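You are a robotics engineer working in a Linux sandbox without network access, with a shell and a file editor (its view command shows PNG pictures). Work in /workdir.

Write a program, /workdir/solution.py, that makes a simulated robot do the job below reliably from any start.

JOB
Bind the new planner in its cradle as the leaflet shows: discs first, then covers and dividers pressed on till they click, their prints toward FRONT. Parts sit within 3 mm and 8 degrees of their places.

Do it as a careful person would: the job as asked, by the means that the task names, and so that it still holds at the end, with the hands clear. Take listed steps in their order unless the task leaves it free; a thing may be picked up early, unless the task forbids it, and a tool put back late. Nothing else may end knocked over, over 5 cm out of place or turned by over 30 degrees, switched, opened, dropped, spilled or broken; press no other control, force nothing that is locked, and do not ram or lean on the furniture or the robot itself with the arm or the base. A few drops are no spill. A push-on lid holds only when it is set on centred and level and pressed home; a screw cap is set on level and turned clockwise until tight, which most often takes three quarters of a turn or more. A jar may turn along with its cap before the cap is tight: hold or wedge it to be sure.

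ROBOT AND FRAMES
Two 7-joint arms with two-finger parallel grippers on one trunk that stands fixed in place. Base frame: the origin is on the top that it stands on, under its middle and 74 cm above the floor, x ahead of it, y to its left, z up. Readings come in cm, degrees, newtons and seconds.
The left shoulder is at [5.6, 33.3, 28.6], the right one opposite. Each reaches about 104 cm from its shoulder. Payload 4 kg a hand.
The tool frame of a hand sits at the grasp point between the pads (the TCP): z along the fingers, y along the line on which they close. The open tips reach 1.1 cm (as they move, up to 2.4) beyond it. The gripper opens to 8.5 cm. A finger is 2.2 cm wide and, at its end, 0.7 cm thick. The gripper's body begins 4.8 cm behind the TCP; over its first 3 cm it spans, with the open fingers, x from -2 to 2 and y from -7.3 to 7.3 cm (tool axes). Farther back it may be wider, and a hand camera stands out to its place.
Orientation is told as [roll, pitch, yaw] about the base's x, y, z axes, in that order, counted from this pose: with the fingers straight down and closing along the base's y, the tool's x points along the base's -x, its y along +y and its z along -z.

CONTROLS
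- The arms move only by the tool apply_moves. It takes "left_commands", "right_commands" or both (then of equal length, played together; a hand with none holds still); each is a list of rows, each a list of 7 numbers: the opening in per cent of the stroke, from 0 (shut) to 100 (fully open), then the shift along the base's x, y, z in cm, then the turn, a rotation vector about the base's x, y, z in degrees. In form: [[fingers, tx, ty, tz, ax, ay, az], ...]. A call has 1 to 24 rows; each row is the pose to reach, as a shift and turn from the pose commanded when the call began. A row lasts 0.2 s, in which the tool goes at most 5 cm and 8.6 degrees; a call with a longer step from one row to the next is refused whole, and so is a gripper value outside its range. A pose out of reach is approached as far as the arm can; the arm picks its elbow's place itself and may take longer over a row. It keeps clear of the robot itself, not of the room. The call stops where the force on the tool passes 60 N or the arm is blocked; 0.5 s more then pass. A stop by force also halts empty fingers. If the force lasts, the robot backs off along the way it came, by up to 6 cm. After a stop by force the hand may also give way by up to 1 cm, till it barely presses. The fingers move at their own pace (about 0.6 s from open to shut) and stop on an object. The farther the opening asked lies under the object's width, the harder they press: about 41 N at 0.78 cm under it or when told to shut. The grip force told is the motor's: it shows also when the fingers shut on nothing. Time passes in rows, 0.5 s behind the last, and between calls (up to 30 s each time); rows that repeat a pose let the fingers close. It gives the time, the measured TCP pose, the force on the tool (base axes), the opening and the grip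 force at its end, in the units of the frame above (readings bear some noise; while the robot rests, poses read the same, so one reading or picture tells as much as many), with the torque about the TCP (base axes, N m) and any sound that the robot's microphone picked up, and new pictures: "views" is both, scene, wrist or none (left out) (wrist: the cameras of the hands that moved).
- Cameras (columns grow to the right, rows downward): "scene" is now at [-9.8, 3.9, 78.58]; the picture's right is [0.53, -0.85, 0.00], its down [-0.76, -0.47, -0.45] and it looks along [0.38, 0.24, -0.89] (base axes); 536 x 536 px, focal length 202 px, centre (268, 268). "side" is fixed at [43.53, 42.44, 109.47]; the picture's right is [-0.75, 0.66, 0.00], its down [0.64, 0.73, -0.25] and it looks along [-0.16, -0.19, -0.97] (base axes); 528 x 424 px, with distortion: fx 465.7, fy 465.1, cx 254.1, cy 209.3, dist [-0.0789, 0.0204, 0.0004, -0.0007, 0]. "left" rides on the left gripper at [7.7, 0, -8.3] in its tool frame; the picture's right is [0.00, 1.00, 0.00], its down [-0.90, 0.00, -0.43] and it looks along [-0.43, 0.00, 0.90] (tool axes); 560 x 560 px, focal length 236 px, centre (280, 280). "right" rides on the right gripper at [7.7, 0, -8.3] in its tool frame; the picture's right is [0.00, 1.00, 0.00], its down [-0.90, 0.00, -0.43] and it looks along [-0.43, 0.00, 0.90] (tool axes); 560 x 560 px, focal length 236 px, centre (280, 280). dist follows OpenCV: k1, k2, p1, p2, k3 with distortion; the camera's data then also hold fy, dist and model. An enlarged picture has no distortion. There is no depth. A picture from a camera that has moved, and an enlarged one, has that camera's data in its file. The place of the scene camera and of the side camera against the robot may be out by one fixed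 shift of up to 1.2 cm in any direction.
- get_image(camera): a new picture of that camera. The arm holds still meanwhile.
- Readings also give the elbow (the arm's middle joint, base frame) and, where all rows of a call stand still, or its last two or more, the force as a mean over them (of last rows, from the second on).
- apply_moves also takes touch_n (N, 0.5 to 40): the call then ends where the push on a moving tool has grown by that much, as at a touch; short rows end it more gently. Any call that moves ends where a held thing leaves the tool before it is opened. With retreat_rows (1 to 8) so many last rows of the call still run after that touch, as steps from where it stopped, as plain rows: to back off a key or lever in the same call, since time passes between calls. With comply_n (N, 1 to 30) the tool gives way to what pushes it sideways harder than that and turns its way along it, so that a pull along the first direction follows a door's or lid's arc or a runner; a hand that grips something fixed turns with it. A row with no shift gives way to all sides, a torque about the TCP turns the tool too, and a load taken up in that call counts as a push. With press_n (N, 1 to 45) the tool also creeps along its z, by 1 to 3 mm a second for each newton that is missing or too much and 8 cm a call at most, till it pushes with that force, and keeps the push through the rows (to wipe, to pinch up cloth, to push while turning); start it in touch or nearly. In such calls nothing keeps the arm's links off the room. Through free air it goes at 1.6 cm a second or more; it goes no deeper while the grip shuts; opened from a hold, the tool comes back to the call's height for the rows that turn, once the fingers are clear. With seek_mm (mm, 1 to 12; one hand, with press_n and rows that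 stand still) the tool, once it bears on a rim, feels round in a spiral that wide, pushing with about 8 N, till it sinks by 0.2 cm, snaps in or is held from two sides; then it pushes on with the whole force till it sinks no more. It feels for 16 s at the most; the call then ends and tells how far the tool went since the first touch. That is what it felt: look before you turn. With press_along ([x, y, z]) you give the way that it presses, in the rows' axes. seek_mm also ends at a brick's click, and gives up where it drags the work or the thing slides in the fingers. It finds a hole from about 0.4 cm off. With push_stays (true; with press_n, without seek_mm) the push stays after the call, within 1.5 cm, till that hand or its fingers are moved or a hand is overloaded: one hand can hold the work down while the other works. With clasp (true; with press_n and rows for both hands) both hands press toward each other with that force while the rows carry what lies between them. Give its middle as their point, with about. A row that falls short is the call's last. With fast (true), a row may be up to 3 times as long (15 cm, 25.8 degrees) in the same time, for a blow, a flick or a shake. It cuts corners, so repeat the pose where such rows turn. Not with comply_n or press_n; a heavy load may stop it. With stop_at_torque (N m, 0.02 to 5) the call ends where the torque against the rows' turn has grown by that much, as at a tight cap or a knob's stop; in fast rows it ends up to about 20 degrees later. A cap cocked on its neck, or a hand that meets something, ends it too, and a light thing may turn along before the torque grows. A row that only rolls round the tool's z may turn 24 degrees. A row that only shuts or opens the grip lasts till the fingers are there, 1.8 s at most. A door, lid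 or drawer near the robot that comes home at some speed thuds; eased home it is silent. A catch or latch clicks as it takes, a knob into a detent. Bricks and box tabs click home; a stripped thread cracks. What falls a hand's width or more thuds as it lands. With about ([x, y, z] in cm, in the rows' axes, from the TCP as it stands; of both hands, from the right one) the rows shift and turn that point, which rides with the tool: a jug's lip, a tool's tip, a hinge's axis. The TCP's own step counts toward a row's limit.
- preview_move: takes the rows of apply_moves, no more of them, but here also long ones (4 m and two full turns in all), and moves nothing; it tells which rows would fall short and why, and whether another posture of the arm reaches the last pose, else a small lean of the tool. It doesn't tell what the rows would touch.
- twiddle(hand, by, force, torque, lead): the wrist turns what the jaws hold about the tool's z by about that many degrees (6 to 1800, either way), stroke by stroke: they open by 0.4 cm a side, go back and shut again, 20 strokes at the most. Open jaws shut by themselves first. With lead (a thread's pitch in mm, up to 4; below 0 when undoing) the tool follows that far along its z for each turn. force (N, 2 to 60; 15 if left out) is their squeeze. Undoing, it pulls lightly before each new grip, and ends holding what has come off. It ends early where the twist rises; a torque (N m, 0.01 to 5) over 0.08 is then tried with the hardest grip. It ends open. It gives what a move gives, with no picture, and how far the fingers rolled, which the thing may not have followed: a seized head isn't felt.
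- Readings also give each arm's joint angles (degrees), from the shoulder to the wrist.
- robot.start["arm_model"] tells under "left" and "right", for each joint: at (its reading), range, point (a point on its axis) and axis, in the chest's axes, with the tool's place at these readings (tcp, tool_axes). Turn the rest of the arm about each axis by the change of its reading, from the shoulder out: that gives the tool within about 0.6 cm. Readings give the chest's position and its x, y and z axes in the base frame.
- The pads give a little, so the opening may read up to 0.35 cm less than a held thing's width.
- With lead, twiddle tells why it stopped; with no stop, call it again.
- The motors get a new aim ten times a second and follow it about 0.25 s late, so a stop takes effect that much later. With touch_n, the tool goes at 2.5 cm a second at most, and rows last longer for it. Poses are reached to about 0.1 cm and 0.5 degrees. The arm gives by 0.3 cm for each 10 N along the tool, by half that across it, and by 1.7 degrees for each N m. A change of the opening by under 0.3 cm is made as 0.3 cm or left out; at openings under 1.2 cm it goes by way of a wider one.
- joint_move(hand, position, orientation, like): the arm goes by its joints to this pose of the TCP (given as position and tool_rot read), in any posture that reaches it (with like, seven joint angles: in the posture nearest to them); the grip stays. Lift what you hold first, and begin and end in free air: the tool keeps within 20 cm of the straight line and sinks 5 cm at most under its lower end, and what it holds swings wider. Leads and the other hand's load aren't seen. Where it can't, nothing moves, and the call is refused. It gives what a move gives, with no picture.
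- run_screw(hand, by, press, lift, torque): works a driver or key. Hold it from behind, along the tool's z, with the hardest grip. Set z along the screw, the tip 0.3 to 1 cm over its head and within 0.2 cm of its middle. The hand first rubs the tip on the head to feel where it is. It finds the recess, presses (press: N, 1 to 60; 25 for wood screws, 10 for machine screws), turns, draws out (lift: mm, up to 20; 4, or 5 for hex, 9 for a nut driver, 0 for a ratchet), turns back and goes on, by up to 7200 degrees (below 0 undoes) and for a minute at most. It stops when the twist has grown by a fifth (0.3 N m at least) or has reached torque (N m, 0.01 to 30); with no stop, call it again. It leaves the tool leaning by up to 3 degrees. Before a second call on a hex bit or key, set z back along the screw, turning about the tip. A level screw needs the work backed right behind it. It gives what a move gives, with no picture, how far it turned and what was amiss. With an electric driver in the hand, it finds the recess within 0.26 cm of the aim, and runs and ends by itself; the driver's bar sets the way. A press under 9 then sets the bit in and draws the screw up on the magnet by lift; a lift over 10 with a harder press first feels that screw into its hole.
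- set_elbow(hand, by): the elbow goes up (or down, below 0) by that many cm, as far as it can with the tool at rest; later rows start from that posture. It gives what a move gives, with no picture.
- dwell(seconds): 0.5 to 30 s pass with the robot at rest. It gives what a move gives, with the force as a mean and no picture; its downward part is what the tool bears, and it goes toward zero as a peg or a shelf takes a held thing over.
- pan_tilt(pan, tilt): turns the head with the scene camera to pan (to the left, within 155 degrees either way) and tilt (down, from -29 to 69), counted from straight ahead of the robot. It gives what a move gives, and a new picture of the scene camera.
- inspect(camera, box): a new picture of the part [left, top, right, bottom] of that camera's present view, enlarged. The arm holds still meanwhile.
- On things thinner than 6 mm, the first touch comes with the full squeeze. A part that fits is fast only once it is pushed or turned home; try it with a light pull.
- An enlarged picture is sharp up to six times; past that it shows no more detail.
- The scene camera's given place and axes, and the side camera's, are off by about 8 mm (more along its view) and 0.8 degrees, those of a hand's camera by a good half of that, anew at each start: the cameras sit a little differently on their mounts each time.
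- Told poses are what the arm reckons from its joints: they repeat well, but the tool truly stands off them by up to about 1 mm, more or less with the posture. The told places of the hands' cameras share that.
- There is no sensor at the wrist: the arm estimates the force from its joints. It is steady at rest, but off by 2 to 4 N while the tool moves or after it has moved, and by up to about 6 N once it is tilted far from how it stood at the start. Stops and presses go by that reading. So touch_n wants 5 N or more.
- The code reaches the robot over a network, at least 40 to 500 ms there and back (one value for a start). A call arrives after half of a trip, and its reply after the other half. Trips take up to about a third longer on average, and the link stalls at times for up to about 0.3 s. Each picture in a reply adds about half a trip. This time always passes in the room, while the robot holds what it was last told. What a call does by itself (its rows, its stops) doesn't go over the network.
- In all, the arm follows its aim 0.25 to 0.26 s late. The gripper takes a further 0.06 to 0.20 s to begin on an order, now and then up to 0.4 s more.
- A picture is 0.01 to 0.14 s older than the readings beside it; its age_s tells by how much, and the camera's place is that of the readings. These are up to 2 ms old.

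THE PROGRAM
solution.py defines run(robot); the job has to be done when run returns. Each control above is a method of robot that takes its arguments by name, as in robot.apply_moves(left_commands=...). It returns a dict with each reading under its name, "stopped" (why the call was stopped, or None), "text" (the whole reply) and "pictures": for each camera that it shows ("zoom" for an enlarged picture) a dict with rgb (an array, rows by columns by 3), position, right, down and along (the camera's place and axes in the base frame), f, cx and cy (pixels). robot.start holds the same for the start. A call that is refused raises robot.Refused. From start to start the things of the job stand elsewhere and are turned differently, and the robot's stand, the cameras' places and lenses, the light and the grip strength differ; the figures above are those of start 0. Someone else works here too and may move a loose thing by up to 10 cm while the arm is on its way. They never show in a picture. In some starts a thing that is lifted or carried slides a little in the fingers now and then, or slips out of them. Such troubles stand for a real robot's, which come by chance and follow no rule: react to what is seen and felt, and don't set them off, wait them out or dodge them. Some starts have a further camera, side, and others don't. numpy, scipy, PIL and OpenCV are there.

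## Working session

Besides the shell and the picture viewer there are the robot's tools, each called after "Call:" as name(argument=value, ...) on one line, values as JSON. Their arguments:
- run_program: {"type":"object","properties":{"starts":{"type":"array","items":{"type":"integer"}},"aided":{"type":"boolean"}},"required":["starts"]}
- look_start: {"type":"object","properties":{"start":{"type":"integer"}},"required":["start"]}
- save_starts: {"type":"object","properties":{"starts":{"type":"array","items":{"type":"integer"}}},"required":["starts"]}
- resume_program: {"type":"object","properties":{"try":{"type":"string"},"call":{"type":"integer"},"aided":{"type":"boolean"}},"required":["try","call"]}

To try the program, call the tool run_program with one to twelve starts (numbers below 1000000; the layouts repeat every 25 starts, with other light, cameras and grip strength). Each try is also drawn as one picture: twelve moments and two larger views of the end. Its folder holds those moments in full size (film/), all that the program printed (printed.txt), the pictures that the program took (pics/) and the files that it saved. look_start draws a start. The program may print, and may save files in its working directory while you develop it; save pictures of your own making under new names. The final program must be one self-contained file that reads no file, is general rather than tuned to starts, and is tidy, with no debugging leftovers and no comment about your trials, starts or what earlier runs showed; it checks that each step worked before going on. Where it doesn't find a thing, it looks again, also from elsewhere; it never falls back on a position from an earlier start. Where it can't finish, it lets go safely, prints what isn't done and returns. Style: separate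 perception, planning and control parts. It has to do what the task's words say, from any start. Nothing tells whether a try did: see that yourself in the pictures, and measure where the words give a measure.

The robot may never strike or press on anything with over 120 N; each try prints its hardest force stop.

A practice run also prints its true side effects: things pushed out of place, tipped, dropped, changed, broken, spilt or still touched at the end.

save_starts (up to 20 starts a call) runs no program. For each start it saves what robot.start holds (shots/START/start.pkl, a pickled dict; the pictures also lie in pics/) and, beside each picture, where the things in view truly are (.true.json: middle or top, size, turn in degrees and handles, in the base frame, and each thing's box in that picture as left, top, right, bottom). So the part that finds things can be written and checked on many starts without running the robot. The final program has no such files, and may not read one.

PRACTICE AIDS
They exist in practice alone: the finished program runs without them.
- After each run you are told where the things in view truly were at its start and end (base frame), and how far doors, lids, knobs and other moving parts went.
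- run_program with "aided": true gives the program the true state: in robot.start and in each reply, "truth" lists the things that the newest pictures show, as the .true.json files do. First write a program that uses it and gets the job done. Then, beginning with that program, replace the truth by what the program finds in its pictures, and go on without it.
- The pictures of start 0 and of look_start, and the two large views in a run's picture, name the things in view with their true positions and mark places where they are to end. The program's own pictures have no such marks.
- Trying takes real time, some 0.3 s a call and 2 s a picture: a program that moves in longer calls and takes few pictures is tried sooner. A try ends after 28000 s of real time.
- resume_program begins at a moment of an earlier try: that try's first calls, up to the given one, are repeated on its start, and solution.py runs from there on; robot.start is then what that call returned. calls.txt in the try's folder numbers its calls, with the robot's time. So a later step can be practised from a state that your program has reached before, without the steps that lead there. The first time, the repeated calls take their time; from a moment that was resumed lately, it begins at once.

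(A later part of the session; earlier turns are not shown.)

Call:
run_program(starts=[150,151,152,153,154,155,156,157,158,159,160,161])

```text
start 150: the program ran to its end; ended at 570 s after 312 calls; force stops 0; side effects: none; picture: runs/061_start150/film.png
truly, at the start (base frame, cm): binding cradle middle [18.0, 23.0, 3.6], turned 90.0 degrees; gold binding disc middle [25.3, -1.1, 3.0], turned -178.0 degrees; red binding disc middle [25.8, -14.6, 3.0], turned -178.0 degrees; gold binding disc middle [17.4, -3.6, 3.0], turned -178.0 degrees; red binding disc middle [17.5, -8.1, 3.0], turned -178.0 degrees; gold binding disc middle [25.6, -10.1, 3.0], turned -178.0 degrees; red binding disc middle [25.5, -5.6, 3.0], turned -178.0 degrees; gold binding disc middle [17.7, -12.6, 3.0], turned -178.0 degrees; plain cover middle [25.3, 52.7, 7.2], turned 73.0 degrees; december divider middle [17.3, 55.1, 7.4], turned 73.0 degrees; november divider middle [29.0, 51.6, 7.3], turned 73.0 degrees; october divider middle [12.9, 56.4, 7.4], turned 73.0 degrees; floral cover middle [21.3, 53.9, 7.2], turned 73.0 degrees; disc board middle [21.4, -8.0, 1.0], turned 92.0 degrees; cover rack middle [21.1, 54.0, 1.7], turned 73.0 degrees
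truly, at the end (base frame, cm): binding cradle middle [23.7, 17.6, 3.6], turned 85.0 degrees; gold binding disc middle [23.3, 10.0, 3.4], turned -5.0 degrees; red binding disc middle [24.2, 22.6, 3.4], turned 176.0 degrees; gold binding disc middle [23.6, 15.0, 3.4], turned 175.0 degrees; red binding disc middle [23.8, 17.6, 3.4], turned 176.0 degrees; gold binding disc middle [24.2, 25.2, 3.4], turned -4.0 degrees; red binding disc middle [23.4, 12.5, 3.4], turned 175.0 degrees; gold binding disc middle [24.1, 20.1, 3.4], turned 175.0 degrees; plain cover middle [22.5, 17.7, 10.7], turned 86.0 degrees; december divider middle [23.1, 17.6, 11.1], turned 86.0 degrees; november divider middle [23.7, 17.6, 11.1], turned 85.0 degrees; october divider middle [24.3, 17.6, 11.1], turned 86.0 degrees; floral cover middle [24.9, 17.5, 10.7], turned 85.0 degrees

start 151: the program ran to its end; ended at 696 s after 418 calls; force stops 0; side effects: none; picture: runs/061_start151/film.png
truly, at the start (base frame, cm): binding cradle middle [18.0, 33.0, 3.6], turned 90.0 degrees; gold binding disc middle [24.9, 9.2, 3.0], turned -171.0 degrees; red binding disc middle [26.9, -4.2, 3.0], turned -171.0 degrees; gold binding disc middle [17.3, 5.8, 3.0], turned -171.0 degrees; red binding disc middle [18.0, 1.3, 3.0], turned -171.0 degrees; gold binding disc middle [26.2, 0.3, 3.0], turned -171.0 degrees; red binding disc middle [25.6, 4.7, 3.0], turned -171.0 degrees; gold binding disc middle [18.7, -3.1, 3.0], turned -171.0 degrees; plain cover middle [25.5, 65.7, 7.2], turned 121.0 degrees; december divider middle [18.2, 61.4, 7.4], turned 121.0 degrees; november divider middle [28.8, 67.6, 7.3], turned 121.0 degrees; october divider middle [14.3, 59.1, 7.4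], turned 121.0 degrees; floral cover middle [21.8, 63.5, 7.2], turned 121.0 degrees; disc board middle [21.9, 1.9, 1.0], turned 99.0 degrees; cover rack middle [21.7, 63.5, 1.7], turned 121.0 degrees
truly, at the end (base frame, cm): binding cradle middle [18.0, 33.0, 3.6], turned 90.0 degrees; gold binding disc middle [18.2, 25.4, 3.4], turned 1.0 degrees; red binding disc middle [18.2, 38.1, 3.4], turned -179.0 degrees; gold binding disc middle [18.1, 35.5, 3.4], turned -180.0 degrees; red binding disc middle [18.1, 33.0, 3.4], turned -180.0 degrees; gold binding disc middle [17.9, 40.6, 3.4], turned 0.0 degrees; red binding disc middle [18.1, 27.9, 3.4], turned -179.0 degrees; gold binding disc middle [18.1, 30.5, 3.4], turned -180.0 degrees; plain cover middle [16.8, 33.0, 10.7], turned 90.0 degrees; december divider middle [17.4, 33.0, 11.1], turned 90.0 degrees; november divider middle [18.0, 33.0, 11.1], turned 90.0 degrees; october divider middle [18.6, 33.0, 11.1], turned 90.0 degrees; floral cover middle [19.2, 33.0, 10.7], turned 90.0 degrees

start 152: the program ran to its end; ended at 476 s after 292 calls; force stops 0; side effects: none; picture: runs/061_start152/film.png
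truly, at the start (base frame, cm): binding cradle middle [18.0, -27.0, 3.6], turned 90.0 degrees; gold binding disc middle [26.1, -51.3, 3.0], turned 180.0 degrees; red binding disc middle [26.1, -64.8, 3.0], turned 180.0 degrees; gold binding disc middle [18.1, -53.5, 3.0], turned 180.0 degrees; red binding disc middle [18.1, -58.0, 3.0], turned 180.0 degrees; gold binding disc middle [26.1, -60.3, 3.0], turned 180.0 degrees; red binding disc middle [26.1, -55.8, 3.0], turned 180.0 degrees; gold binding disc middle [18.1, -62.5, 3.0], turned 180.0 degrees; plain cover middle [26.0, 3.8, 7.2], turned 81.0 degrees; december divider middle [17.7, 5.1, 7.4], turned 81.0 degrees; november divider middle [29.8, 3.1, 7.3], turned 81.0 degrees; october divider middle [13.2, 5.9, 7.4], turned 81.0 degrees; floral cover middle [21.9, 4.4, 7.2], turned 81.0 degrees; cover rack middle [21.7, 4.5, 1.7], turned 81.0 degrees; disc board middle [22.0, -58.0, 1.0], turned 90.0 degrees
truly, at the end (base frame, cm): binding cradle middle [18.0, -27.0, 3.6], turned 90.0 degrees; gold binding disc middle [17.9, -34.6, 3.4], turned 0.0 degrees; red binding disc middle [18.0, -27.0, 3.4], turned 180.0 degrees; gold binding disc middle [18.2, -29.6, 3.4], turned 180.0 degrees; red binding disc middle [17.9, -21.9, 3.4], turned 180.0 degrees; gold binding disc middle [17.9, -19.4, 3.4], turned 0.0 degrees; red binding disc middle [18.1, -32.1, 3.4], turned -180.0 degrees; gold binding disc middle [18.2, -24.5, 3.4], turned 180.0 degrees; plain cover middle [16.8, -27.0, 10.7], turned 90.0 degrees; december divider middle [17.4, -27.0, 11.1], turned 90.0 degrees; november divider middle [18.0, -27.0, 11.1], turned 90.0 degrees; october divider middle [18.6, -27.0, 11.1], turned 90.0 degrees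; floral cover middle [19.2, -27.0, 10.7], turned 90.0 degrees

start 153: the program ran to its end; ended at 543 s after 334 calls; force stops 0; side effects: none; picture: runs/061_start153/film.png
truly, at the start (base frame, cm): binding cradle middle [18.0, -27.0, 3.6], turned 90.0 degrees; gold binding disc middle [26.4, -51.8, 3.0], turned 179.0 degrees; red binding disc middle [26.0, -65.3, 3.0], turned 179.0 degrees; gold binding disc middle [18.3, -53.9, 3.0], turned 179.0 degrees; red binding disc middle [18.2, -58.4, 3.0], turned 179.0 degrees; gold binding disc middle [26.1, -60.8, 3.0], turned 179.0 degrees; red binding disc middle [26.2, -56.3, 3.0], turned 179.0 degrees; gold binding disc middle [18.1, -62.9, 3.0], turned 179.0 degrees; plain cover middle [25.7, 3.0, 7.2], turned 82.0 degrees; december divider middle [17.4, 4.2, 7.4], turned 82.0 degrees; november divider middle [29.5, 2.5, 7.3], turned 82.0 degrees; october divider middle [12.9, 4.9, 7.4], turned 82.0 degrees; floral cover middle [21.6, 3.6, 7.2], turned 82.0 degrees; disc board middle [22.1, -58.5, 1.0], turned 89.0 degrees
truly, at the end (base frame, cm): binding cradle middle [18.0, -27.0, 3.6], turned 90.0 degrees; gold binding disc middle [18.1, -34.6, 3.4], turned -1.0 degrees; red binding disc middle [18.2, -21.9, 3.4], turned -180.0 degrees; gold binding disc middle [18.1, -19.4, 3.4], turned 0.0 degrees; red binding disc middle [18.1, -32.1, 3.4], turned -180.0 degrees; gold binding disc middle [18.2, -29.5, 3.4], turned -180.0 degrees; red binding disc middle [18.2, -27.0, 3.4], turned 0.0 degrees; gold binding disc middle [18.1, -24.5, 3.4], turned -180.0 degrees; plain cover middle [16.8, -27.0, 10.7], turned 90.0 degrees; december divider middle [17.4, -27.0, 11.1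], turned 90.0 degrees; november divider middle [18.0, -27.0, 11.1], turned 90.0 degrees; october divider middle [18.6, -27.0, 11.1], turned 90.0 degrees; floral cover middle [19.2, -27.0, 10.7], turned 90.0 degrees

start 154: the program ran to its end; ended at 629 s after 335 calls; force stops 0; side effects: none; picture: runs/061_start154/film.png
truly, at the start (base frame, cm): binding cradle middle [18.0, -27.0, 3.6], turned 90.0 degrees; gold binding disc middle [25.4, -51.0, 3.0], turned -176.0 degrees; red binding disc middle [26.4, -64.5, 3.0], turned -176.0 degrees; gold binding disc middle [17.6, -53.9, 3.0], turned -176.0 degrees; red binding disc middle [17.9, -58.4, 3.0], turned -176.0 degrees; gold binding disc middle [26.1, -60.0, 3.0], turned -176.0 degrees; red binding disc middle [25.7, -55.5, 3.0], turned -176.0 degrees; gold binding disc middle [18.2, -62.8, 3.0], turned -176.0 degrees; plain cover middle [26.5, 3.8, 7.2], turned 96.0 degrees; december divider middle [18.2, 2.9, 7.4], turned 96.0 degrees; november divider middle [30.4, 4.3, 7.3], turned 96.0 degrees; october divider middle [13.7, 2.4, 7.4], turned 96.0 degrees; floral cover middle [22.4, 3.4, 7.2], turned 96.0 degrees; cover rack middle [22.2, 3.4, 1.7], turned 96.0 degrees; disc board middle [21.8, -58.1, 1.0], turned 94.0 degrees
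truly, at the end (base frame, cm): binding cradle middle [18.0, -27.0, 3.6], turned 90.0 degrees; gold binding disc middle [18.0, -34.6, 3.4], turned 0.0 degrees; red binding disc middle [17.9, -21.9, 3.4], turned -180.0 degrees; gold binding disc middle [18.0, -29.6, 3.4], turned 180.0 degrees; red binding disc middle [17.9, -27.0, 3.4], turned -180.0 degrees; gold binding disc middle [17.9, -19.4, 3.4], turned 0.0 degrees; red binding disc middle [18.1, -32.1, 3.4], turned -180.0 degrees; gold binding disc middle [18.1, -24.4, 3.4], turned -180.0 degrees; plain cover middle [16.8, -27.0, 10.7], turned 90.0 degrees; december divider middle [17.4, -27.0, 11.1], turned 90.0 degrees; november divider middle [18.0, -27.0, 11.1], turned 90.0 degrees; october divider middle [18.6, -27.0, 11.1], turned 90.0 degrees; floral cover middle [19.2, -27.0, 10.7], turned 90.0 degrees

start 155: the program ran to its end; ended at 468 s after 287 calls; force stops 0; side effects: none; picture: runs/061_start155/film.png
truly, at the start (base frame, cm): binding cradle middle [18.0, 33.0, 3.6], turned 90.0 degrees; gold binding disc middle [25.3, 9.3, 3.0], turned -176.0 degrees; red binding disc middle [26.2, -4.2, 3.0], turned -176.0 degrees; gold binding disc middle [17.4, 6.5, 3.0], turned -176.0 degrees; red binding disc middle [17.8, 2.0, 3.0], turned -176.0 degrees; gold binding disc middle [25.9, 0.3, 3.0], turned -176.0 degrees; red binding disc middle [25.6, 4.8, 3.0], turned -176.0 degrees; gold binding disc middle [18.1, -2.5, 3.0], turned -176.0 degrees; plain cover middle [27.0, 61.0, 7.2], turned 76.0 degrees; december divider middle [18.9, 63.0, 7.4], turned 76.0 degrees; november divider middle [30.8, 60.1, 7.3], turned 76.0 degrees; october divider middle [14.5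, 64.1, 7.4], turned 76.0 degrees; floral cover middle [23.0, 62.0, 7.2], turned 76.0 degrees; cover rack middle [22.8, 62.1, 1.7], turned 76.0 degrees; disc board middle [21.7, 2.3, 1.0], turned 94.0 degrees
truly, at the end (base frame, cm): binding cradle middle [18.0, 33.0, 3.6], turned 90.0 degrees; gold binding disc middle [18.1, 25.4, 3.4], turned 1.0 degrees; red binding disc middle [18.0, 38.0, 3.4], turned -180.0 degrees; gold binding disc middle [18.2, 30.4, 3.4], turned -180.0 degrees; red binding disc middle [18.1, 33.0, 3.4], turned 180.0 degrees; gold binding disc middle [18.2, 40.6, 3.4], turned 0.0 degrees; red binding disc middle [18.2, 27.9, 3.4], turned 180.0 degrees; gold binding disc middle [18.1, 35.6, 3.4], turned 180.0 degrees; plain cover middle [16.8, 33.0, 10.7], turned 90.0 degrees; december divider middle [17.4, 33.0, 11.1], turned 90.0 degrees; november divider middle [18.0, 33.0, 11.1], turned 90.0 degrees; october divider middle [18.6, 33.0, 11.1], turned 90.0 degrees; floral cover middle [19.2, 33.0, 10.7], turned 90.0 degrees

start 156: the program ran to its end; ended at 521 s after 286 calls; force stops 0; side effects: none; picture: runs/061_start156/film.png
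truly, at the start (base frame, cm): binding cradle middle [18.0, -32.0, 3.6], turned 90.0 degrees; gold binding disc middle [26.3, -56.9, 3.0], turned 179.0 degrees; red binding disc middle [26.1, -70.4, 3.0], turned 179.0 degrees; gold binding disc middle [18.3, -59.0, 3.0], turned 179.0 degrees; red binding disc middle [18.2, -63.5, 3.0], turned 179.0 degrees; gold binding disc middle [26.2, -65.9, 3.0], turned 179.0 degrees; red binding disc middle [26.2, -61.4, 3.0], turned 179.0 degrees; gold binding disc middle [18.1, -68.0, 3.0], turned 179.0 degrees; plain cover middle [26.1, 0.5, 7.2], turned 92.0 degrees; december divider middle [17.7, 0.2, 7.4], turned 92.0 degrees; november divider middle [29.9, 0.6, 7.3], turned 92.0 degrees; october divider middle [13.1, 0.0, 7.4], turned 92.0 degrees; floral cover middle [21.9, 0.3, 7.2], turned 92.0 degrees; disc board middle [22.1, -63.6, 1.0], turned 89.0 degrees
truly, at the end (base frame, cm): binding cradle middle [18.0, -32.0, 3.6], turned 90.0 degrees; gold binding disc middle [17.9, -39.6, 3.4], turned 0.0 degrees; red binding disc middle [18.1, -32.0, 3.4], turned -180.0 degrees; gold binding disc middle [18.2, -24.4, 3.4], turned 0.0 degrees; red binding disc middle [18.1, -26.9, 3.4], turned -180.0 degrees; gold binding disc middle [18.2, -34.5, 3.4], turned -180.0 degrees; red binding disc middle [17.9, -37.1, 3.4], turned 179.0 degrees; gold binding disc middle [18.1, -29.5, 3.4], turned -180.0 degrees; plain cover middle [16.8, -32.0, 10.7], turned 90.0 degrees; december divider middle [17.4, -32.0, 11.1], turned 90.0 degrees; november divider middle [18.0, -32.0, 11.1], turned 90.0 degrees; october divider middle [18.6, -32.0, 11.1], turned 90.0 degrees; floral cover middle [19.2, -32.0, 10.7], turned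 90.0 degrees

start 157: the program ran to its end; ended at 531 s after 287 calls; force stops 0; side effects: none; picture: runs/061_start157/film.png
truly, at the start (base frame, cm): binding cradle middle [18.0, -27.0, 3.6], turned 90.0 degrees; gold binding disc middle [25.3, -49.2, 3.0], turned -169.0 degrees; red binding disc middle [27.9, -62.5, 3.0], turned -169.0 degrees; gold binding disc middle [17.9, -53.0, 3.0], turned -169.0 degrees; red binding disc middle [18.8, -57.4, 3.0], turned -169.0 degrees; gold binding disc middle [27.0, -58.1, 3.0], turned -169.0 degrees; red binding disc middle [26.2, -53.7, 3.0], turned -169.0 degrees; gold binding disc middle [19.6, -61.8, 3.0], turned -169.0 degrees; plain cover middle [25.5, -1.0, 7.2], turned 73.0 degrees; december divider middle [17.5, 1.4, 7.4], turned 73.0 degrees; november divider middle [29.2, -2.2, 7.3], turned 73.0 degrees; october divider middle [13.1, 2.7, 7.4], turned 73.0 degrees; floral cover middle [21.5, 0.2, 7.2], turned 73.0 degrees; disc board middle [22.6, -56.6, 1.0], turned 101.0 degrees; cover rack middle [21.3, 0.2, 1.7], turned 73.0 degrees
truly, at the end (base frame, cm): binding cradle middle [18.0, -27.0, 3.6], turned 90.0 degrees; gold binding disc middle [18.0, -34.7, 3.4], turned 0.0 degrees; red binding disc middle [18.1, -21.9, 3.4], turned -180.0 degrees; gold binding disc middle [17.9, -29.5, 3.4], turned 180.0 degrees; red binding disc middle [18.1, -27.0, 3.4], turned -180.0 degrees; gold binding disc middle [17.9, -19.3, 3.4], turned 0.0 degrees; red binding disc middle [17.8, -32.1, 3.4], turned 1.0 degrees; gold binding disc middle [18.1, -24.5, 3.4], turned -180.0 degrees; plain cover middle [16.8, -27.0, 10.7], turned 90.0 degrees; december divider middle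 [17.4, -27.0, 11.1], turned 90.0 degrees; november divider middle [18.0, -27.0, 11.1], turned 90.0 degrees; october divider middle [18.6, -27.0, 11.1], turned 90.0 degrees; floral cover middle [19.2, -27.0, 10.7], turned 90.0 degrees

start 158: the program ran to its end; ended at 480 s after 294 calls; force stops 0; side effects: none; picture: runs/061_start158/film.png
truly, at the start (base frame, cm): binding cradle middle [18.0, 33.0, 3.6], turned 90.0 degrees; gold binding disc middle [24.9, 9.5, 3.0], turned -168.0 degrees; red binding disc middle [27.8, -3.7, 3.0], turned -168.0 degrees; gold binding disc middle [17.5, 5.6, 3.0], turned -168.0 degrees; red binding disc middle [18.5, 1.2, 3.0], turned -168.0 degrees; gold binding disc middle [26.8, 0.7, 3.0], turned -168.0 degrees; red binding disc middle [25.8, 5.1, 3.0], turned -168.0 degrees; gold binding disc middle [19.5, -3.2, 3.0], turned -168.0 degrees; plain cover middle [25.9, 58.6, 7.2], turned 70.0 degrees; december divider middle [18.1, 61.6, 7.4], turned 70.0 degrees; november divider middle [29.5, 57.3, 7.3], turned 70.0 degrees; october divider middle [13.8, 63.2, 7.4], turned 70.0 degrees; floral cover middle [22.0, 60.1, 7.2], turned 70.0 degrees; disc board middle [22.3, 2.0, 1.0], turned 102.0 degrees; cover rack middle [21.8, 60.2, 1.7], turned 70.0 degrees
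truly, at the end (base frame, cm): binding cradle middle [17.4, 27.9, 3.6], turned 90.0 degrees; gold binding disc middle [17.6, 20.3, 3.4], turned 1.0 degrees; red binding disc middle [17.2, 33.0, 3.4], turned 1.0 degrees; gold binding disc middle [17.5, 25.4, 3.4], turned -180.0 degrees; red binding disc middle [17.5, 27.9, 3.4], turned -179.0 degrees; gold binding disc middle [17.4, 35.6, 3.4], turned 1.0 degrees; red binding disc middle [17.6, 22.8, 3.4], turned -179.0 degrees; gold binding disc middle [17.4, 30.4, 3.4], turned -179.0 degrees; plain cover middle [16.2, 27.9, 10.7], turned 91.0 degrees; december divider middle [16.8, 27.9, 11.1], turned 91.0 degrees; november divider middle [17.4, 27.9, 11.1], turned 91.0 degrees; october divider middle [18.0, 27.9, 11.1], turned 91.0 degrees; floral cover middle [18.6, 27.9, 10.7], turned 90.0 degrees

start 159: the program ran to its end; ended at 555 s after 304 calls; force stops 0; side effects: none; picture: runs/061_start159/film.png
truly, at the start (base frame, cm): binding cradle middle [18.0, 33.0, 3.6], turned 90.0 degrees; gold binding disc middle [25.5, 9.7, 3.0], turned -172.0 degrees; red binding disc middle [27.4, -3.7, 3.0], turned -172.0 degrees; gold binding disc middle [17.9, 6.4, 3.0], turned -172.0 degrees; red binding disc middle [18.5, 1.9, 3.0], turned -172.0 degrees; gold binding disc middle [26.7, 0.8, 3.0], turned -172.0 degrees; red binding disc middle [26.1, 5.2, 3.0], turned -172.0 degrees; gold binding disc middle [19.1, -2.5, 3.0], turned -172.0 degrees; plain cover middle [25.9, 63.5, 7.2], turned 81.0 degrees; december divider middle [17.6, 64.9, 7.4], turned 81.0 degrees; november divider middle [29.7, 62.9, 7.3], turned 81.0 degrees; october divider middle [13.1, 65.6, 7.4],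 turned 81.0 degrees; floral cover middle [21.7, 64.2, 7.2], turned 81.0 degrees; disc board middle [22.4, 2.5, 1.0], turned 98.0 degrees; cover rack middle [21.6, 64.2, 1.7], turned 81.0 degrees
truly, at the end (base frame, cm): binding cradle middle [20.3, 26.2, 3.6], turned 89.0 degrees; gold binding disc middle [20.4, 18.5, 3.4], turned -1.0 degrees; red binding disc middle [20.6, 31.2, 3.4], turned 179.0 degrees; gold binding disc middle [20.3, 23.6, 3.4], turned 179.0 degrees; red binding disc middle [20.3, 26.2, 3.4], turned 179.0 degrees; gold binding disc middle [20.4, 33.8, 3.4], turned -1.0 degrees; red binding disc middle [20.4, 21.1, 3.4], turned 179.0 degrees; gold binding disc middle [20.4, 28.7, 3.4], turned 179.0 degrees; plain cover middle [19.1, 26.2, 10.7], turned 89.0 degrees; december divider middle [19.7, 26.2, 11.1], turned 89.0 degrees; november divider middle [20.3, 26.2, 11.1], turned 89.0 degrees; october divider middle [20.9, 26.2, 11.1], turned 89.0 degrees; floral cover middle [21.5, 26.2, 10.7], turned 89.0 degrees

start 160: the program ran to its end; ended at 564 s after 287 calls; force stops 0; side effects: none; picture: runs/061_start160/film.png
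truly, at the start (base frame, cm): binding cradle middle [18.0, -32.0, 3.6], turned 90.0 degrees; gold binding disc middle [24.8, -56.2, 3.0], turned -171.0 degrees; red binding disc middle [27.0, -69.5, 3.0], turned -171.0 degrees; gold binding disc middle [17.3, -59.7, 3.0], turned -171.0 degrees; red binding disc middle [18.0, -64.1, 3.0], turned -171.0 degrees; gold binding disc middle [26.3, -65.0, 3.0], turned -171.0 degrees; red binding disc middle [25.6, -60.6, 3.0], turned -171.0 degrees; gold binding disc middle [18.7, -68.5, 3.0], turned -171.0 degrees; plain cover middle [26.0, -2.0, 7.2], turned 94.0 degrees; december divider middle [17.7, -2.5, 7.4], turned 94.0 degrees; november divider middle [29.9, -1.8, 7.3], turned 94.0 degrees; october divider middle [13.1, -2.8, 7.4], turned 94.0 degrees; floral cover middle [21.8, -2.3, 7.2], turned 94.0 degrees; disc board middle [21.9, -63.5, 1.0], turned 99.0 degrees; cover rack middle [21.7, -2.3, 1.7], turned 94.0 degrees
truly, at the end (base frame, cm): binding cradle middle [18.0, -32.0, 3.6], turned 90.0 degrees; gold binding disc middle [18.0, -39.6, 3.4], turned -1.0 degrees; red binding disc middle [17.9, -26.9, 3.4], turned 0.0 degrees; gold binding disc middle [17.9, -34.6, 3.4], turned -180.0 degrees; red binding disc middle [17.9, -32.0, 3.4], turned 0.0 degrees; gold binding disc middle [18.2, -24.4, 3.4], turned 0.0 degrees; red binding disc middle [18.1, -37.1, 3.4], turned -180.0 degrees; gold binding disc middle [17.9, -29.4, 3.4], turned 180.0 degrees; plain cover middle [16.8, -32.0, 10.7], turned 90.0 degrees; december divider middle [17.4, -32.0, 11.1], turned 90.0 degrees; november divider middle [18.0, -32.0, 11.1], turned 90.0 degrees; october divider middle [18.6, -32.0, 11.1], turned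 90.0 degrees; floral cover middle [19.2, -32.0, 10.7], turned 90.0 degrees

start 161: the program ran to its end; ended at 385 s after 240 calls; force stops 0; side effects: none; picture: runs/061_start161/film.png
truly, at the start (base frame, cm): binding cradle middle [18.0, -27.0, 3.6], turned 90.0 degrees; gold binding disc middle [26.5, -50.0, 3.0], turned -177.0 degrees; red binding disc middle [27.2, -63.4, 3.0], turned -177.0 degrees; gold binding disc middle [18.6, -52.7, 3.0], turned -177.0 degrees; red binding disc middle [18.8, -57.2, 3.0], turned -177.0 degrees; gold binding disc middle [27.0, -59.0, 3.0], turned -177.0 degrees; red binding disc middle [26.7, -54.5, 3.0], turned -177.0 degrees; gold binding disc middle [19.1, -61.7, 3.0], turned -177.0 degrees; plain cover middle [26.9, 3.8, 7.2], turned 101.0 degrees; december divider middle [18.7, 2.2, 7.4], turned 101.0 degrees; november divider middle [30.7, 4.6, 7.3], turned 101.0 degrees; october divider middle [14.2, 1.3, 7.4], turned 101.0 degrees; floral cover middle [22.8, 3.0, 7.2], turned 101.0 degrees; disc board middle [22.8, -56.9, 1.0], turned 93.0 degrees; cover rack middle [22.6, 3.0, 1.7], turned 101.0 degrees
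truly, at the end (base frame, cm): binding cradle middle [18.0, -27.0, 3.6], turned 90.0 degrees; gold binding disc middle [17.8, -34.6, 3.4], turned 0.0 degrees; red binding disc middle [18.2, -21.9, 3.4], turned -180.0 degrees; gold binding disc middle [18.0, -29.5, 3.4], turned -180.0 degrees; red binding disc middle [18.1, -27.0, 3.4], turned -180.0 degrees; gold binding disc middle [17.9, -19.4, 3.4], turned 0.0 degrees; red binding disc middle [18.1, -32.1, 3.4], turned -180.0 degrees; gold binding disc middle [18.1, -24.5, 3.4], turned 180.0 degrees; plain cover middle [16.8, -27.0, 10.7], turned 90.0 degrees; december divider middle [17.4, -27.0, 11.1], turned 90.0 degrees; november divider middle [30.7, 4.5, 7.3], turned 101.0 degrees; october divider middle [14.2, 1.3, 7.4], turned 101.0 degrees; floral cover middle [22.8, 3.0, 7.2], turned 101.0 degrees
Stopped, since the November divider lies where the fingers can't take it. Not done: November divider, October divider, floral cover.
```

```bash
cd /workdir && ls runs/061_start161 runs/061_start161/pics | tail -40; tail -30 runs/061_start161/calls.txt | cut -c1-260; cat runs/061_start161/printed.txt
```

```text
210_zoom.json
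210_zoom.png
212_zoom.json
212_zoom.png
218_zoom.json
218_zoom.png
220_zoom.json
220_zoom.png
222_zoom.json
222_zoom.png
224_zoom.json
224_zoom.png
227_zoom.json
227_zoom.png
234_zoom.json
234_zoom.png
240_zoom.json
240_zoom.png
242_zoom.json
242_zoom.png
250_zoom.json
250_zoom.png
252_zoom.json
252_zoom.png
255_zoom.json
255_zoom.png
260_right.json
260_right.png
262_right.json
262_right.png
264_right.json
264_right.png
267_right.json
267_right.png
269_zoom.json
269_zoom.png
271_zoom.json
271_zoom.png
273_zoom.json
273_zoom.png
211 338.0 s apply_moves
212 339.4 s apply_moves
213 340.6 s apply_moves
214 342.9 s apply_moves
215 343.0 s inspect
216 345.2 s apply_moves
217 345.3 s inspect
218 347.6 s apply_moves
219 347.7 s inspect
220 351.1 s apply_moves
221 354.6 s joint_move
222 356.2 s apply_moves
223 359.0 s joint_move
224 359.1 s get_image
225 362.1 s joint_move
226 362.2 s get_image
227 364.5 s joint_move
228 364.6 s get_image
229 366.8 s joint_move
230 366.9 s get_image
231 372.8 s joint_move
232 372.9 s inspect
233 375.4 s joint_move
234 375.5 s inspect
235 378.1 s joint_move
236 378.2 s inspect
237 379.7 s apply_moves
238 380.9 s apply_moves
239 381.7 s joint_move
240 385.3 s joint_move
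Stopped, since the November divider lies where the fingers can't take it. Not done: November divider, October divider, floral cover.
```

View /workdir/runs/061_start161/film.png

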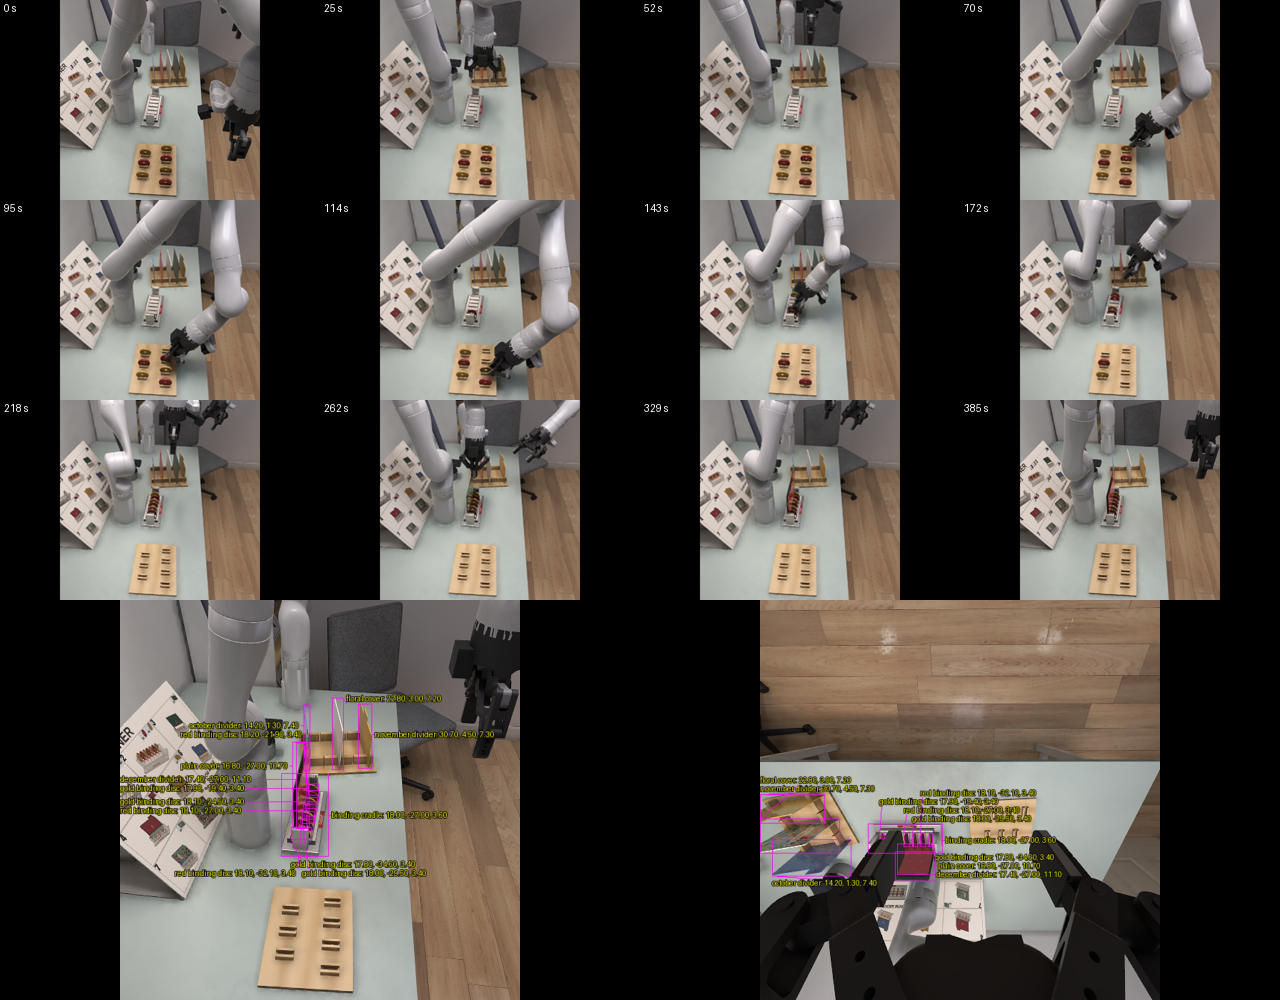

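```bash
cd /workdir && cat src/f_job.py
```

```text
# ======================================================================================
# The job
# ======================================================================================

class Job:
    def __init__(self, robot):
        self.link = Link(robot)
        self.hand, self.watcher = Arm(self.link, "left"), Arm(self.link, "right")
        self.places = {}
        self.berths, self.table_edge = {}, None
        self.way_back, self.tried = [], []
        self.last_grasp, self.last_pose = Pose(), Pose()  # of the sheet that is being placed
        self.in_slots, self.on_board = [None] * len(SLOTS), [None] * len(HOLDERS)
        self.bound = []

    @property
    def cradle(self):
        return self.places[CRADLE.name]

    def do(self):
        self.get_ready()
        self.set_discs()
        self.bind_sheets()

    def undone(self):
        discs = [f"{colour} disc {slot + 1}" for slot, colour in enumerate(DISC_COLOURS)
                 if self.in_slots[slot] != colour]
        return discs + [sheet.name for sheet in SHEETS if sheet not in self.bound]

    # ---- Finding things

    def get_ready(self):
        """Overlooks the table with both hands, and gives the work to the arm nearest to the cradle."""
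        arms = [self.hand, self.watcher]
        for lookouts in zip(*(survey_poses(arm.shoulder) for arm in arms)):
            for arm, lookout in zip(arms, lookouts):
                arm.swing(lookout)
            cradle = spot([arm.look() for arm in arms], EMPTY_CRADLE)
            if cradle:
                self.hand, self.watcher = sorted(arms, key=lambda arm: length(arm.shoulder - cradle.p))
                self.watcher.park()
                if self.calibrate_on(cradle):
                    self.table_edge = find_table_edge(self.look_round(self.cradle.p), self.cradle)
                    return
        raise Trouble("the cradle wasn't found")

    def calibrate_on(self, cradle):
        """Measures the cradle from all round, which also tells how the camera sits. Returns whether that worked."""
        hand, views = self.hand, []
        for pose in CALIBRATION_POSES:
            hand.swing(cradle @ pose)
            views.append(hand.look(cradle(CRADLE.corners)))
        fingers = hand.look(hand.pose(lattice((-1.5, 1.5), (-5.2, 5.2), (-2, 1.5))))
        result = all(register(view, EMPTY_CRADLE, cradle) for view in views) and calibrate(views, cradle, fingers)
        if result:
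            hand.white = measure_white(views[-1], cradle)
            self.places[CRADLE.name], hand.mount = result
        return bool(result)

    def look_round(self, point, from_behind=False, corners=None):
        """Views of the place round a point from several sides, enlarged to the corners if some are given."""
        views = []
        self.hand.rise(CLEAR_HEIGHT)
        for lookout in lookouts_round(point, self.hand.shoulder, from_behind):
            with suppress(OutOfReach):
                self.hand.swing(lookout)
                views.append(self.hand.look(corners))
        return views

    def guesses(self, fixture):
        """Rough poses of a fixture: where it was last seen, and then where it is spotted from above."""
        if fixture.name in self.places:
            yield self.places[fixture.name]
        for lookout in survey_poses(self.hand.shoulder):
            self.hand.rise(CLEAR_HEIGHT)
            self.hand.swing(lookout)
            self.hand.fingers(100)
            view = self.hand.look()
            taken = [pose.p for name, pose in self.places.items() if name != fixture.name]
            for _ in range(2):
                pose = spot([view], fixture, taken)
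                if pose:
                    yield pose
                    taken.append(pose.p)

    def measure(self, fixture):
        """Goes to look at a fixture, wherever it is now. Returns its pose and the view."""
        for guess in self.guesses(fixture):
            self.hand.go(guess @ LOOKOUTS[fixture.name])
            view = self.hand.look(guess(fixture.corners))
            pose = fit_fixture(view, fixture, guess)
            if pose:
                self.places[fixture.name] = pose
                return pose, view
        raise Trouble(f"the {fixture.name} wasn't found")

    def measure_rack(self):
        rack, view = self.measure(RACK)
        self.berths = self.berths or read_berths(view, rack)
        return rack

    def check(self, fixture):
        """Takes a last look at a fixture from where the hand is. Returns its pose."""
        pose = self.places[fixture.name]
        pose = refit(self.hand.look(pose(fixture.corners)), fixture, pose)
        if not pose:
            raise Moved(f"the {fixture.name} isn't where it was")
        self.places[fixture.name] = pose
        return pose

    # ---- Taking and letting go

    def take(self, way, lift, thickness, slack=0.3):
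        """Goes gently along the way and grips; the lift is what will bring the thing clear of its neighbours."""
        hand, pick, self.way_back = self.hand, way[-1], []
        if hand.move(*way, step=0.5, touch=10) and not hand.pose.is_near(pick, 0.3, 3):
            raise Blocked("something is in the fingers' way")
        hand.fingers(0)
        hand.check_hold(thickness, slack, Blocked)
        self.way_back = [pick + lift * Z, pick]

    def let_go(self):
        """Puts what the fingers hold back where it came from, and lifts the hand. Returns where they opened."""
        hand = self.hand
        if self.way_back and hand.holds:
            above, pick = self.way_back
            with suppress(Mishap, Trouble):
                hand.go(above + 2 * Z)
                hand.move(pick, step=0.5, touch=8)
        hand.release()
        tool = hand.pose
        hand.back_off()
        return tool

    def finish(self):
        for step in (self.let_go, self.watcher.park, self.hand.park):
            with suppress(Trouble, Mishap, self.link.robot.Refused):
                step()

    # ---- The discs

    def set_discs(self):
        blocked = set()
        for _ in range(5 * len(SLOTS)):
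            cradle, view = self.measure(CRADLE)
            self.in_slots = read_discs(view, cradle, SLOTS)
            if tuple(self.in_slots) == DISC_COLOURS:
                return
            board, view = self.measure(BOARD)
            self.on_board = read_discs(view, board, HOLDERS)
            choice = next_disc(self.in_slots, self.on_board, cradle, board, blocked)
            try:
                if choice:
                    self.set_disc(board, *choice)
                elif self.fetch_stray() or blocked:
                    blocked.clear()
                else:
                    raise Trouble("a disc is missing")
            except Mishap as mishap:
                if choice and isinstance(mishap, Blocked):
                    blocked.add(choice)
                self.let_go()
        raise Trouble("a disc couldn't be set")

    def set_disc(self, board, holder, slot):
        hand = self.hand
        grasp, release = disc_plan(slot)
        hand.move(board @ Pose(HOLDERS[holder]) @ grasp + 4 * Z, opening=22)
        disc = self.check(BOARD) @ Pose(HOLDERS[holder])
        self.take([disc @ grasp], DISC_LIFT, DISC_THICKNESS)
        hand.move(*[pose @ grasp for pose in disc_route(disc, self.cradle, slot)])
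        place = self.check(CRADLE) @ release @ grasp
        hand.move(place + 3 * Z)
        hand.check_hold(DISC_THICKNESS)
        if hand.move(place, step=0.5, touch=8) and hand.pose.p[2] > place.p[2] + 0.6:
            raise Blocked("something lies on the slot")
        hand.fingers(15)
        back = hand.pose @ Pose(-3 * Z)
        hand.move(back, back + 5 * Z, step=2.5)

    # ---- Discs that have slipped out of the fingers

    def placed_discs(self):
        """The boxes of the discs that stand where they should, with the pose of their fixture."""
        slots = [centre for centre, colour, wanted in zip(SLOTS, self.in_slots, DISC_COLOURS) if colour == wanted]
        holders = [centre for centre, colour in zip(HOLDERS, self.on_board) if colour]
        return [(self.cradle, list(map(disc_box, slots))), (self.places[BOARD.name], list(map(disc_box, holders)))]

    def obstacles(self, loose_sheet=None):
        """All that the hand has to keep clear of."""
        bases = [Pose()] + [on_table(*arm.shoulder[:2], 0) for arm in (self.hand, self.watcher)]
        bound = [box for sheet, x in zip(self.bound, GROOVES) for box in sheet_boxes(sheet, x, sheet.seat)]
        waiting = [box for sheet, x in self.berths.items() if sheet not in self.bound and sheet is not loose_sheet
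                   for box in sheet_boxes(sheet, x, STAND_FLOOR)]
        return (self.placed_discs() + [(base, ARM_BASE) for base in bases]
                + [(Pose(), [(-np.inf, self.table_edge, -np.inf, np.inf, -np.inf, 0)]),
                   (self.cradle, CRADLE_BODY + bound), (self.places[RACK.name], RACK_BODY + waiting),
                   (self.places[BOARD.name], BOARD.boxes)])

    def find_strays(self):
        """The poses of the discs that aren't where they should be, from each place that shows some."""
        hand = self.hand
        rack = self.measure_rack()
        known = [pose(lattice(*np.reshape(box, (3, 2)))) for pose, boxes in self.placed_discs() for box in boxes]
        known += [self.cradle(lattice((3, 4.5), (-3.3, 3.3), 1.26)), rack(RACK.corners)]
        for lookout, lean in zip(stray_lookouts(self.cradle, hand.shoulder), cycle((20, 40, 5))):
            hand.go(lookout)
            hand.fingers(100)
            overview, strays = hand.look(), []
            for colour, pixel in spot_strays(overview, known)[:3]:
                points, views = [overview.point_at(pixel, height) for height in (0.3, 1.7, 3.2, 5)], []
                for closer in disc_lookouts(points[1], lean, hand.shoulder):
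                    hand.go(closer)
                    views.append(hand.look(points[1] + lattice((-6, 6), (-6, 6), 0)))
                pose = views and fit_stray(views, colour, points)
                if pose and not any(pose.is_near(other, 0.4, 181) for other in strays):
                    strays.append(pose)
                    known.append(pose(lattice((-2.6, 2.6), (-2.6, 2.6), (-0.6, 0.6))))
            yield sorted(strays, key=lambda stray: -stray.p[2])

    def fetch_stray(self):
        """Stands a stray disc in a free holder. Returns whether there was one that could be gripped."""
        board, seats = self.places[BOARD.name], holder_seats(self.on_board)
        for strays in self.find_strays() if seats else ():
            for disc in strays:
                others = [(other, DISC_BODY) for other in strays if other is not disc]
                free = [seat for seat in seats if clearance((board @ seat)(DISC_FACE), others) > 0.3]
                plan = stray_plan(disc, free, board, self.obstacles() + others, self.hand.shoulder)
                if plan:
                    self.stand_disc(*plan)
                    return True
        return False

    def stand_disc(self, disc, grasp, holder):
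        """Takes a disc across its diameter and stands it in the holder."""
        hand = self.hand
        hand.fingers(64)
        hand.go(disc @ grasp @ Pose(-APPROACH * Z))
        self.take([disc @ grasp], DISC_LIFT, 2 * DISC_RADIUS)
        place = self.places[BOARD.name] @ holder @ grasp
        hand.move(*stray_route(hand.pose, place + 3 * Z, self.obstacles()), step=3)
        for offset in (0, 0.12, -0.12, 0.24, -0.24):
            hand.check_hold(2 * DISC_RADIUS)
            seat = self.check(BOARD) @ holder @ Pose(offset * Z)
            expected = hand.pose @ grasp.inverse
            grasp = fit_held_disc(hand.look(expected(lattice((-4, 4), (-4, 4), 0))), expected).inverse @ hand.pose
            hand.move(seat @ grasp + 1.8 * Z, seat @ grasp + 0.3 * Z, step=0.3, touch=6)
            if (hand.pose @ grasp.inverse).p[2] < seat.p[2] + 0.6:
                hand.release()
                hand.back_off()
                return
            hand.move(seat @ grasp + 3 * Z, step=1.5)
        raise Mishap("the disc doesn't go into the holder")

    # ---- The covers and dividers

    def bind_sheets(self):
        self.hand.move(self.cradle @ Pose((8, 0, 34), DOWN))
        self.watcher.swing(waiting_pose(self.cradle, self.watcher.shoulder))
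        for sheet in SHEETS:
            self.bind_sheet(sheet)
            self.bound.append(sheet)

    def bind_sheet(self, sheet):
        """Stands a sheet in its grooves and presses it onto the discs."""
        self.tried = []
        self.link.sounds.clear()
        for attempt in range(8):
            try:
                self.make_room()
                grasp = attempt and self.retrieve_sheet(sheet) or self.take_sheet(sheet)
                self.insert_sheet(sheet, grasp)
                self.last_pose = self.cradle
            except Mishap as mishap:
                self.start_over(isinstance(mishap, Moved) and self.hand.holds)
            if self.stands_in_grooves(sheet):
                if self.press_sheet(sheet):
                    return
                self.last_pose = self.cradle @ on_table(0, 0, 180)  # with no click, it may be back to front
        raise Trouble(f"the {sheet.name} couldn't be pressed on")

    def start_over(self, cradle_moved):
        self.make_room()
        self.let_go_of_sheet()
        if cradle_moved and self.bound:
            self.measure(CRADLE)
        elif cradle_moved:
            self.watcher.park()
            self.set_discs()
        self.hand.rise(CLEAR_HEIGHT)

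    def let_go_of_sheet(self):
        tool = self.let_go()
        if self.way_back:
            self.last_pose = tool @ self.last_grasp.inverse

    def make_room(self):
        self.watcher.move(waiting_pose(self.cradle, self.watcher.shoulder))

    def take_sheet(self, sheet):
        """Brings a sheet from its berth to the front of the cradle. Returns the grasp."""
        hand, rack = self.hand, self.measure_rack()
        berth = Pose((self.berths[sheet], 0, STAND_FLOOR))
        places = [rack @ berth, groove_pose(self.cradle, sheet, RELEASE_HEIGHT)]
        grasp = self.last_grasp = roomiest(top_grasps(sheet, ROLLS), places, hand.shoulder)
        hand.move(rack @ berth @ grasp + 4 * Z, opening=40)
        pick = self.check(RACK) @ berth @ grasp
        self.take([pick], SHEET_LIFT, SHEET_THICKNESS)
        hand.move(*[pose @ grasp for pose in sheet_route(pick @ grasp.inverse, self.cradle)])
        return grasp

    def watch_sheet(self, sheet, expected):
        """The pose of a sheet over the cradle, from each place where the free hand sees it and its print."""
        for lookout in watching_poses(self.cradle, self.watcher.shoulder):
            if not self.watcher.pose.is_near(lookout, 0.5, 2):
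                self.watcher.move(lookout)
            view = self.watcher.look(np.vstack([self.cradle(CRADLE.corners), expected(sheet_outline(sheet))[:, 0]]))
            if register(view, CRADLE, self.cradle):
                self.watcher.mount = view.told.inverse @ view.pose
                view.rgb /= measure_white(view, self.cradle)
                pose = fit_sheet(view, sheet, expected, self.cradle)
                if pose and name_sheet(view, pose) is sheet:
                    yield pose

    def stands_in_grooves(self, sheet):
        seat = groove_pose(self.cradle, sheet, sheet.seat)
        return any(pose.is_near(seat, 0.7, 2.5) for pose in self.watch_sheet(sheet, seat))

    def measure_grasp(self, sheet, grasp):
        self.hand.check_hold(SHEET_THICKNESS)
        for pose in self.watch_sheet(sheet, self.hand.pose @ grasp.inverse):
            return pose.inverse @ self.hand.pose
        raise Mishap(f"the {sheet.name} isn't seen in the fingers with its print toward FRONT")

    def insert_sheet(self, sheet, grasp):
        hand = self.hand
        if hand.move(self.cradle @ Pose((FRONT_GAP, 0, HOVER_HEIGHT)) @ grasp, step=0.5, touch=10):
            raise Blocked("something is under the sheet")
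        hand.move(groove_pose(self.check(CRADLE), sheet, HOVER_HEIGHT) @ grasp, step=1.5)
        corners = lattice(0, (-sheet.half_length, sheet.half_length), 0)
        for offset in (0, 0.08, -0.08, 0, 0.16, -0.16):
            groove = groove_pose(self.check(CRADLE), sheet, 0) @ Pose(offset * X)
            grasp = self.measure_grasp(sheet, grasp)
            hand.move(*[groove @ grasp + height * Z for height in (POST_TOP + 0.8, RELEASE_HEIGHT)], step=0.35, touch=6)
            grasp = self.measure_grasp(sheet, grasp)
            heights = (hand.pose @ grasp.inverse)(corners)[:, 2]
            if heights.max() < POST_TOP - 0.6 and np.ptp(heights) < 0.5:
                hand.release()
                hand.move(hand.pose + 2 * Z, hand.pose + (2, 0, 2.5))
                return
            hand.move(hand.pose + (HOVER_HEIGHT - heights.min()) * Z, step=1.5)
        raise Mishap(f"the {sheet.name} doesn't go into its grooves")

    def press_sheet(self, sheet):
        """Presses on a sheet's top, harder each time. Returns whether it clicked."""
        hand = self.hand
        seat = groove_pose(self.cradle, sheet, sheet.seat)
        for y, force in zip(press_spots(sheet), (20, 30, 40, 40, 40)):
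            press = sheet_press(sheet, y, seat, hand.shoulder)
            hand.fingers(0)
            hand.go(press + 1.5 * Z)
            hand.move(press + (-0.5 - 0.05 * force) * Z, step=0.3, touch=force)
            hand.move(press + 1.5 * Z)
            if self.link.heard_click() and self.stands_in_grooves(sheet):
                break
        hand.move(press + (4, 0, 8))
        return self.link.heard_click()

    # ---- Sheets that have slipped out of the fingers

    def find_sheet(self, sheet):
        """The pose of a loose sheet, or None."""
        self.hand.fingers(100)
        cradle, rack = self.cradle.p, self.places[RACK.name].p
        for point, from_behind in ((cradle + rack) / 2, False), (rack, False), (cradle, False), (rack, True):
            rough = spot_sheet(self.look_round(point, from_behind), sheet, self.cradle)
            corners = rough(lattice((-1, 1), (-11, 11), (-2, 15)))
            views = self.look_round(corners.mean(0), from_behind, corners)
            pose = len(views) > 1 and fit_loose_sheet(views, sheet, rough, self.last_pose)
            if pose:
                return pose
        return None

    def retrieve_sheet(self, sheet):
        """Brings a loose sheet to the front of the cradle. Returns the grasp, or None if the sheet isn't seen.

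        Where its top can't be gripped, it is first laid flat and slid till its top juts over the table's edge.
        """
        hand, groove = self.hand, groove_pose(self.cradle, sheet, RELEASE_HEIGHT)
        fitting = [grasp for grasp in top_grasps(sheet, ROLLS[::2]) if elbow_room(groove @ grasp, hand.shoulder) > 1]
        self.watcher.park()
        for _ in range(15):
            pose = self.find_sheet(sheet)
            if not pose:
                return None
            self.last_pose, obstacles = pose, self.obstacles(sheet)
            plan = pinch_plan(sheet, pose, fitting, obstacles, hand.shoulder, self.tried)
            if plan:
                self.lift_sheet(sheet, *plan)
                self.check_cradle(plan[0])
                return plan[0]
            choices = slides(sheet, pose, self.cradle.p[1], self.table_edge)
            route = sliding_route(sheet, pose, choices, obstacles, hand.shoulder, self.tried)
            if not route or abs(pose.R[2, 0]) < 0.9:
                plan = pinch_plan(sheet, pose, rim_grasps(sheet), obstacles, hand.shoulder, self.tried)
            if plan:
                self.lift_sheet(sheet, *plan)
                self.let_go_of_sheet()
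            elif route:
                self.slide_sheet(route)
                self.last_pose = hand.pose @ route[0].inverse @ pose
            else:
                break
        raise Trouble(f"the {sheet.name} lies where the fingers can't take it")

    def check_cradle(self, grasp):
        """Brings the held sheet before the cradle, and looks whether its fall has shifted that or the discs."""
        hand, front = self.hand, self.cradle @ Pose((9, 0, HOVER_HEIGHT + 2)) @ grasp
        hand.swing(raised(front, SWING_HEIGHT, hand.shoulder))
        hand.move(front)
        view = hand.look(self.cradle(CRADLE.corners))
        cradle = fit_fixture(view, CRADLE, self.cradle)
        if not cradle or not self.bound and tuple(read_discs(view, cradle, SLOTS)) != DISC_COLOURS:
            raise Moved("the cradle or its discs have been knocked")
        self.places[CRADLE.name] = cradle

    def lift_sheet(self, sheet, grasp, way):
        hand, self.last_grasp = self.hand, grasp
        self.tried.append(way)
        hand.fingers(28)
        hand.go(way[0])
        self.take(way[1:], SHEET_LIFT, SHEET_THICKNESS, slack=2)
        self.way_back = laying_route(sheet, grasp, hand.pose, self.cradle, hand.shoulder)
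        hand.move(*lifting_route(hand.pose, hand.shoulder), step=2)

    def slide_sheet(self, route):
        hand = self.hand
        self.tried.append(route)
        hand.go(route[0] + 1.5 * Z)
        with suppress(Mishap):
            if hand.move(route[0] + -1.0 * Z, step=0.2, touch=6):
                hand.move(*[pose + (hand.pose.p - route[0].p) * Z for pose in route[1:]], step=0.5, press=9)
        hand.move(hand.pose + 5 * Z, step=1.5)


def run(robot):
    job = Job(robot)
    try:
        job.do()
    except (Trouble, Mishap, robot.Refused) as reason:
        print(f"Stopped, since {reason}. Not done: {', '.join(job.undone())}.")
    job.finish()
```

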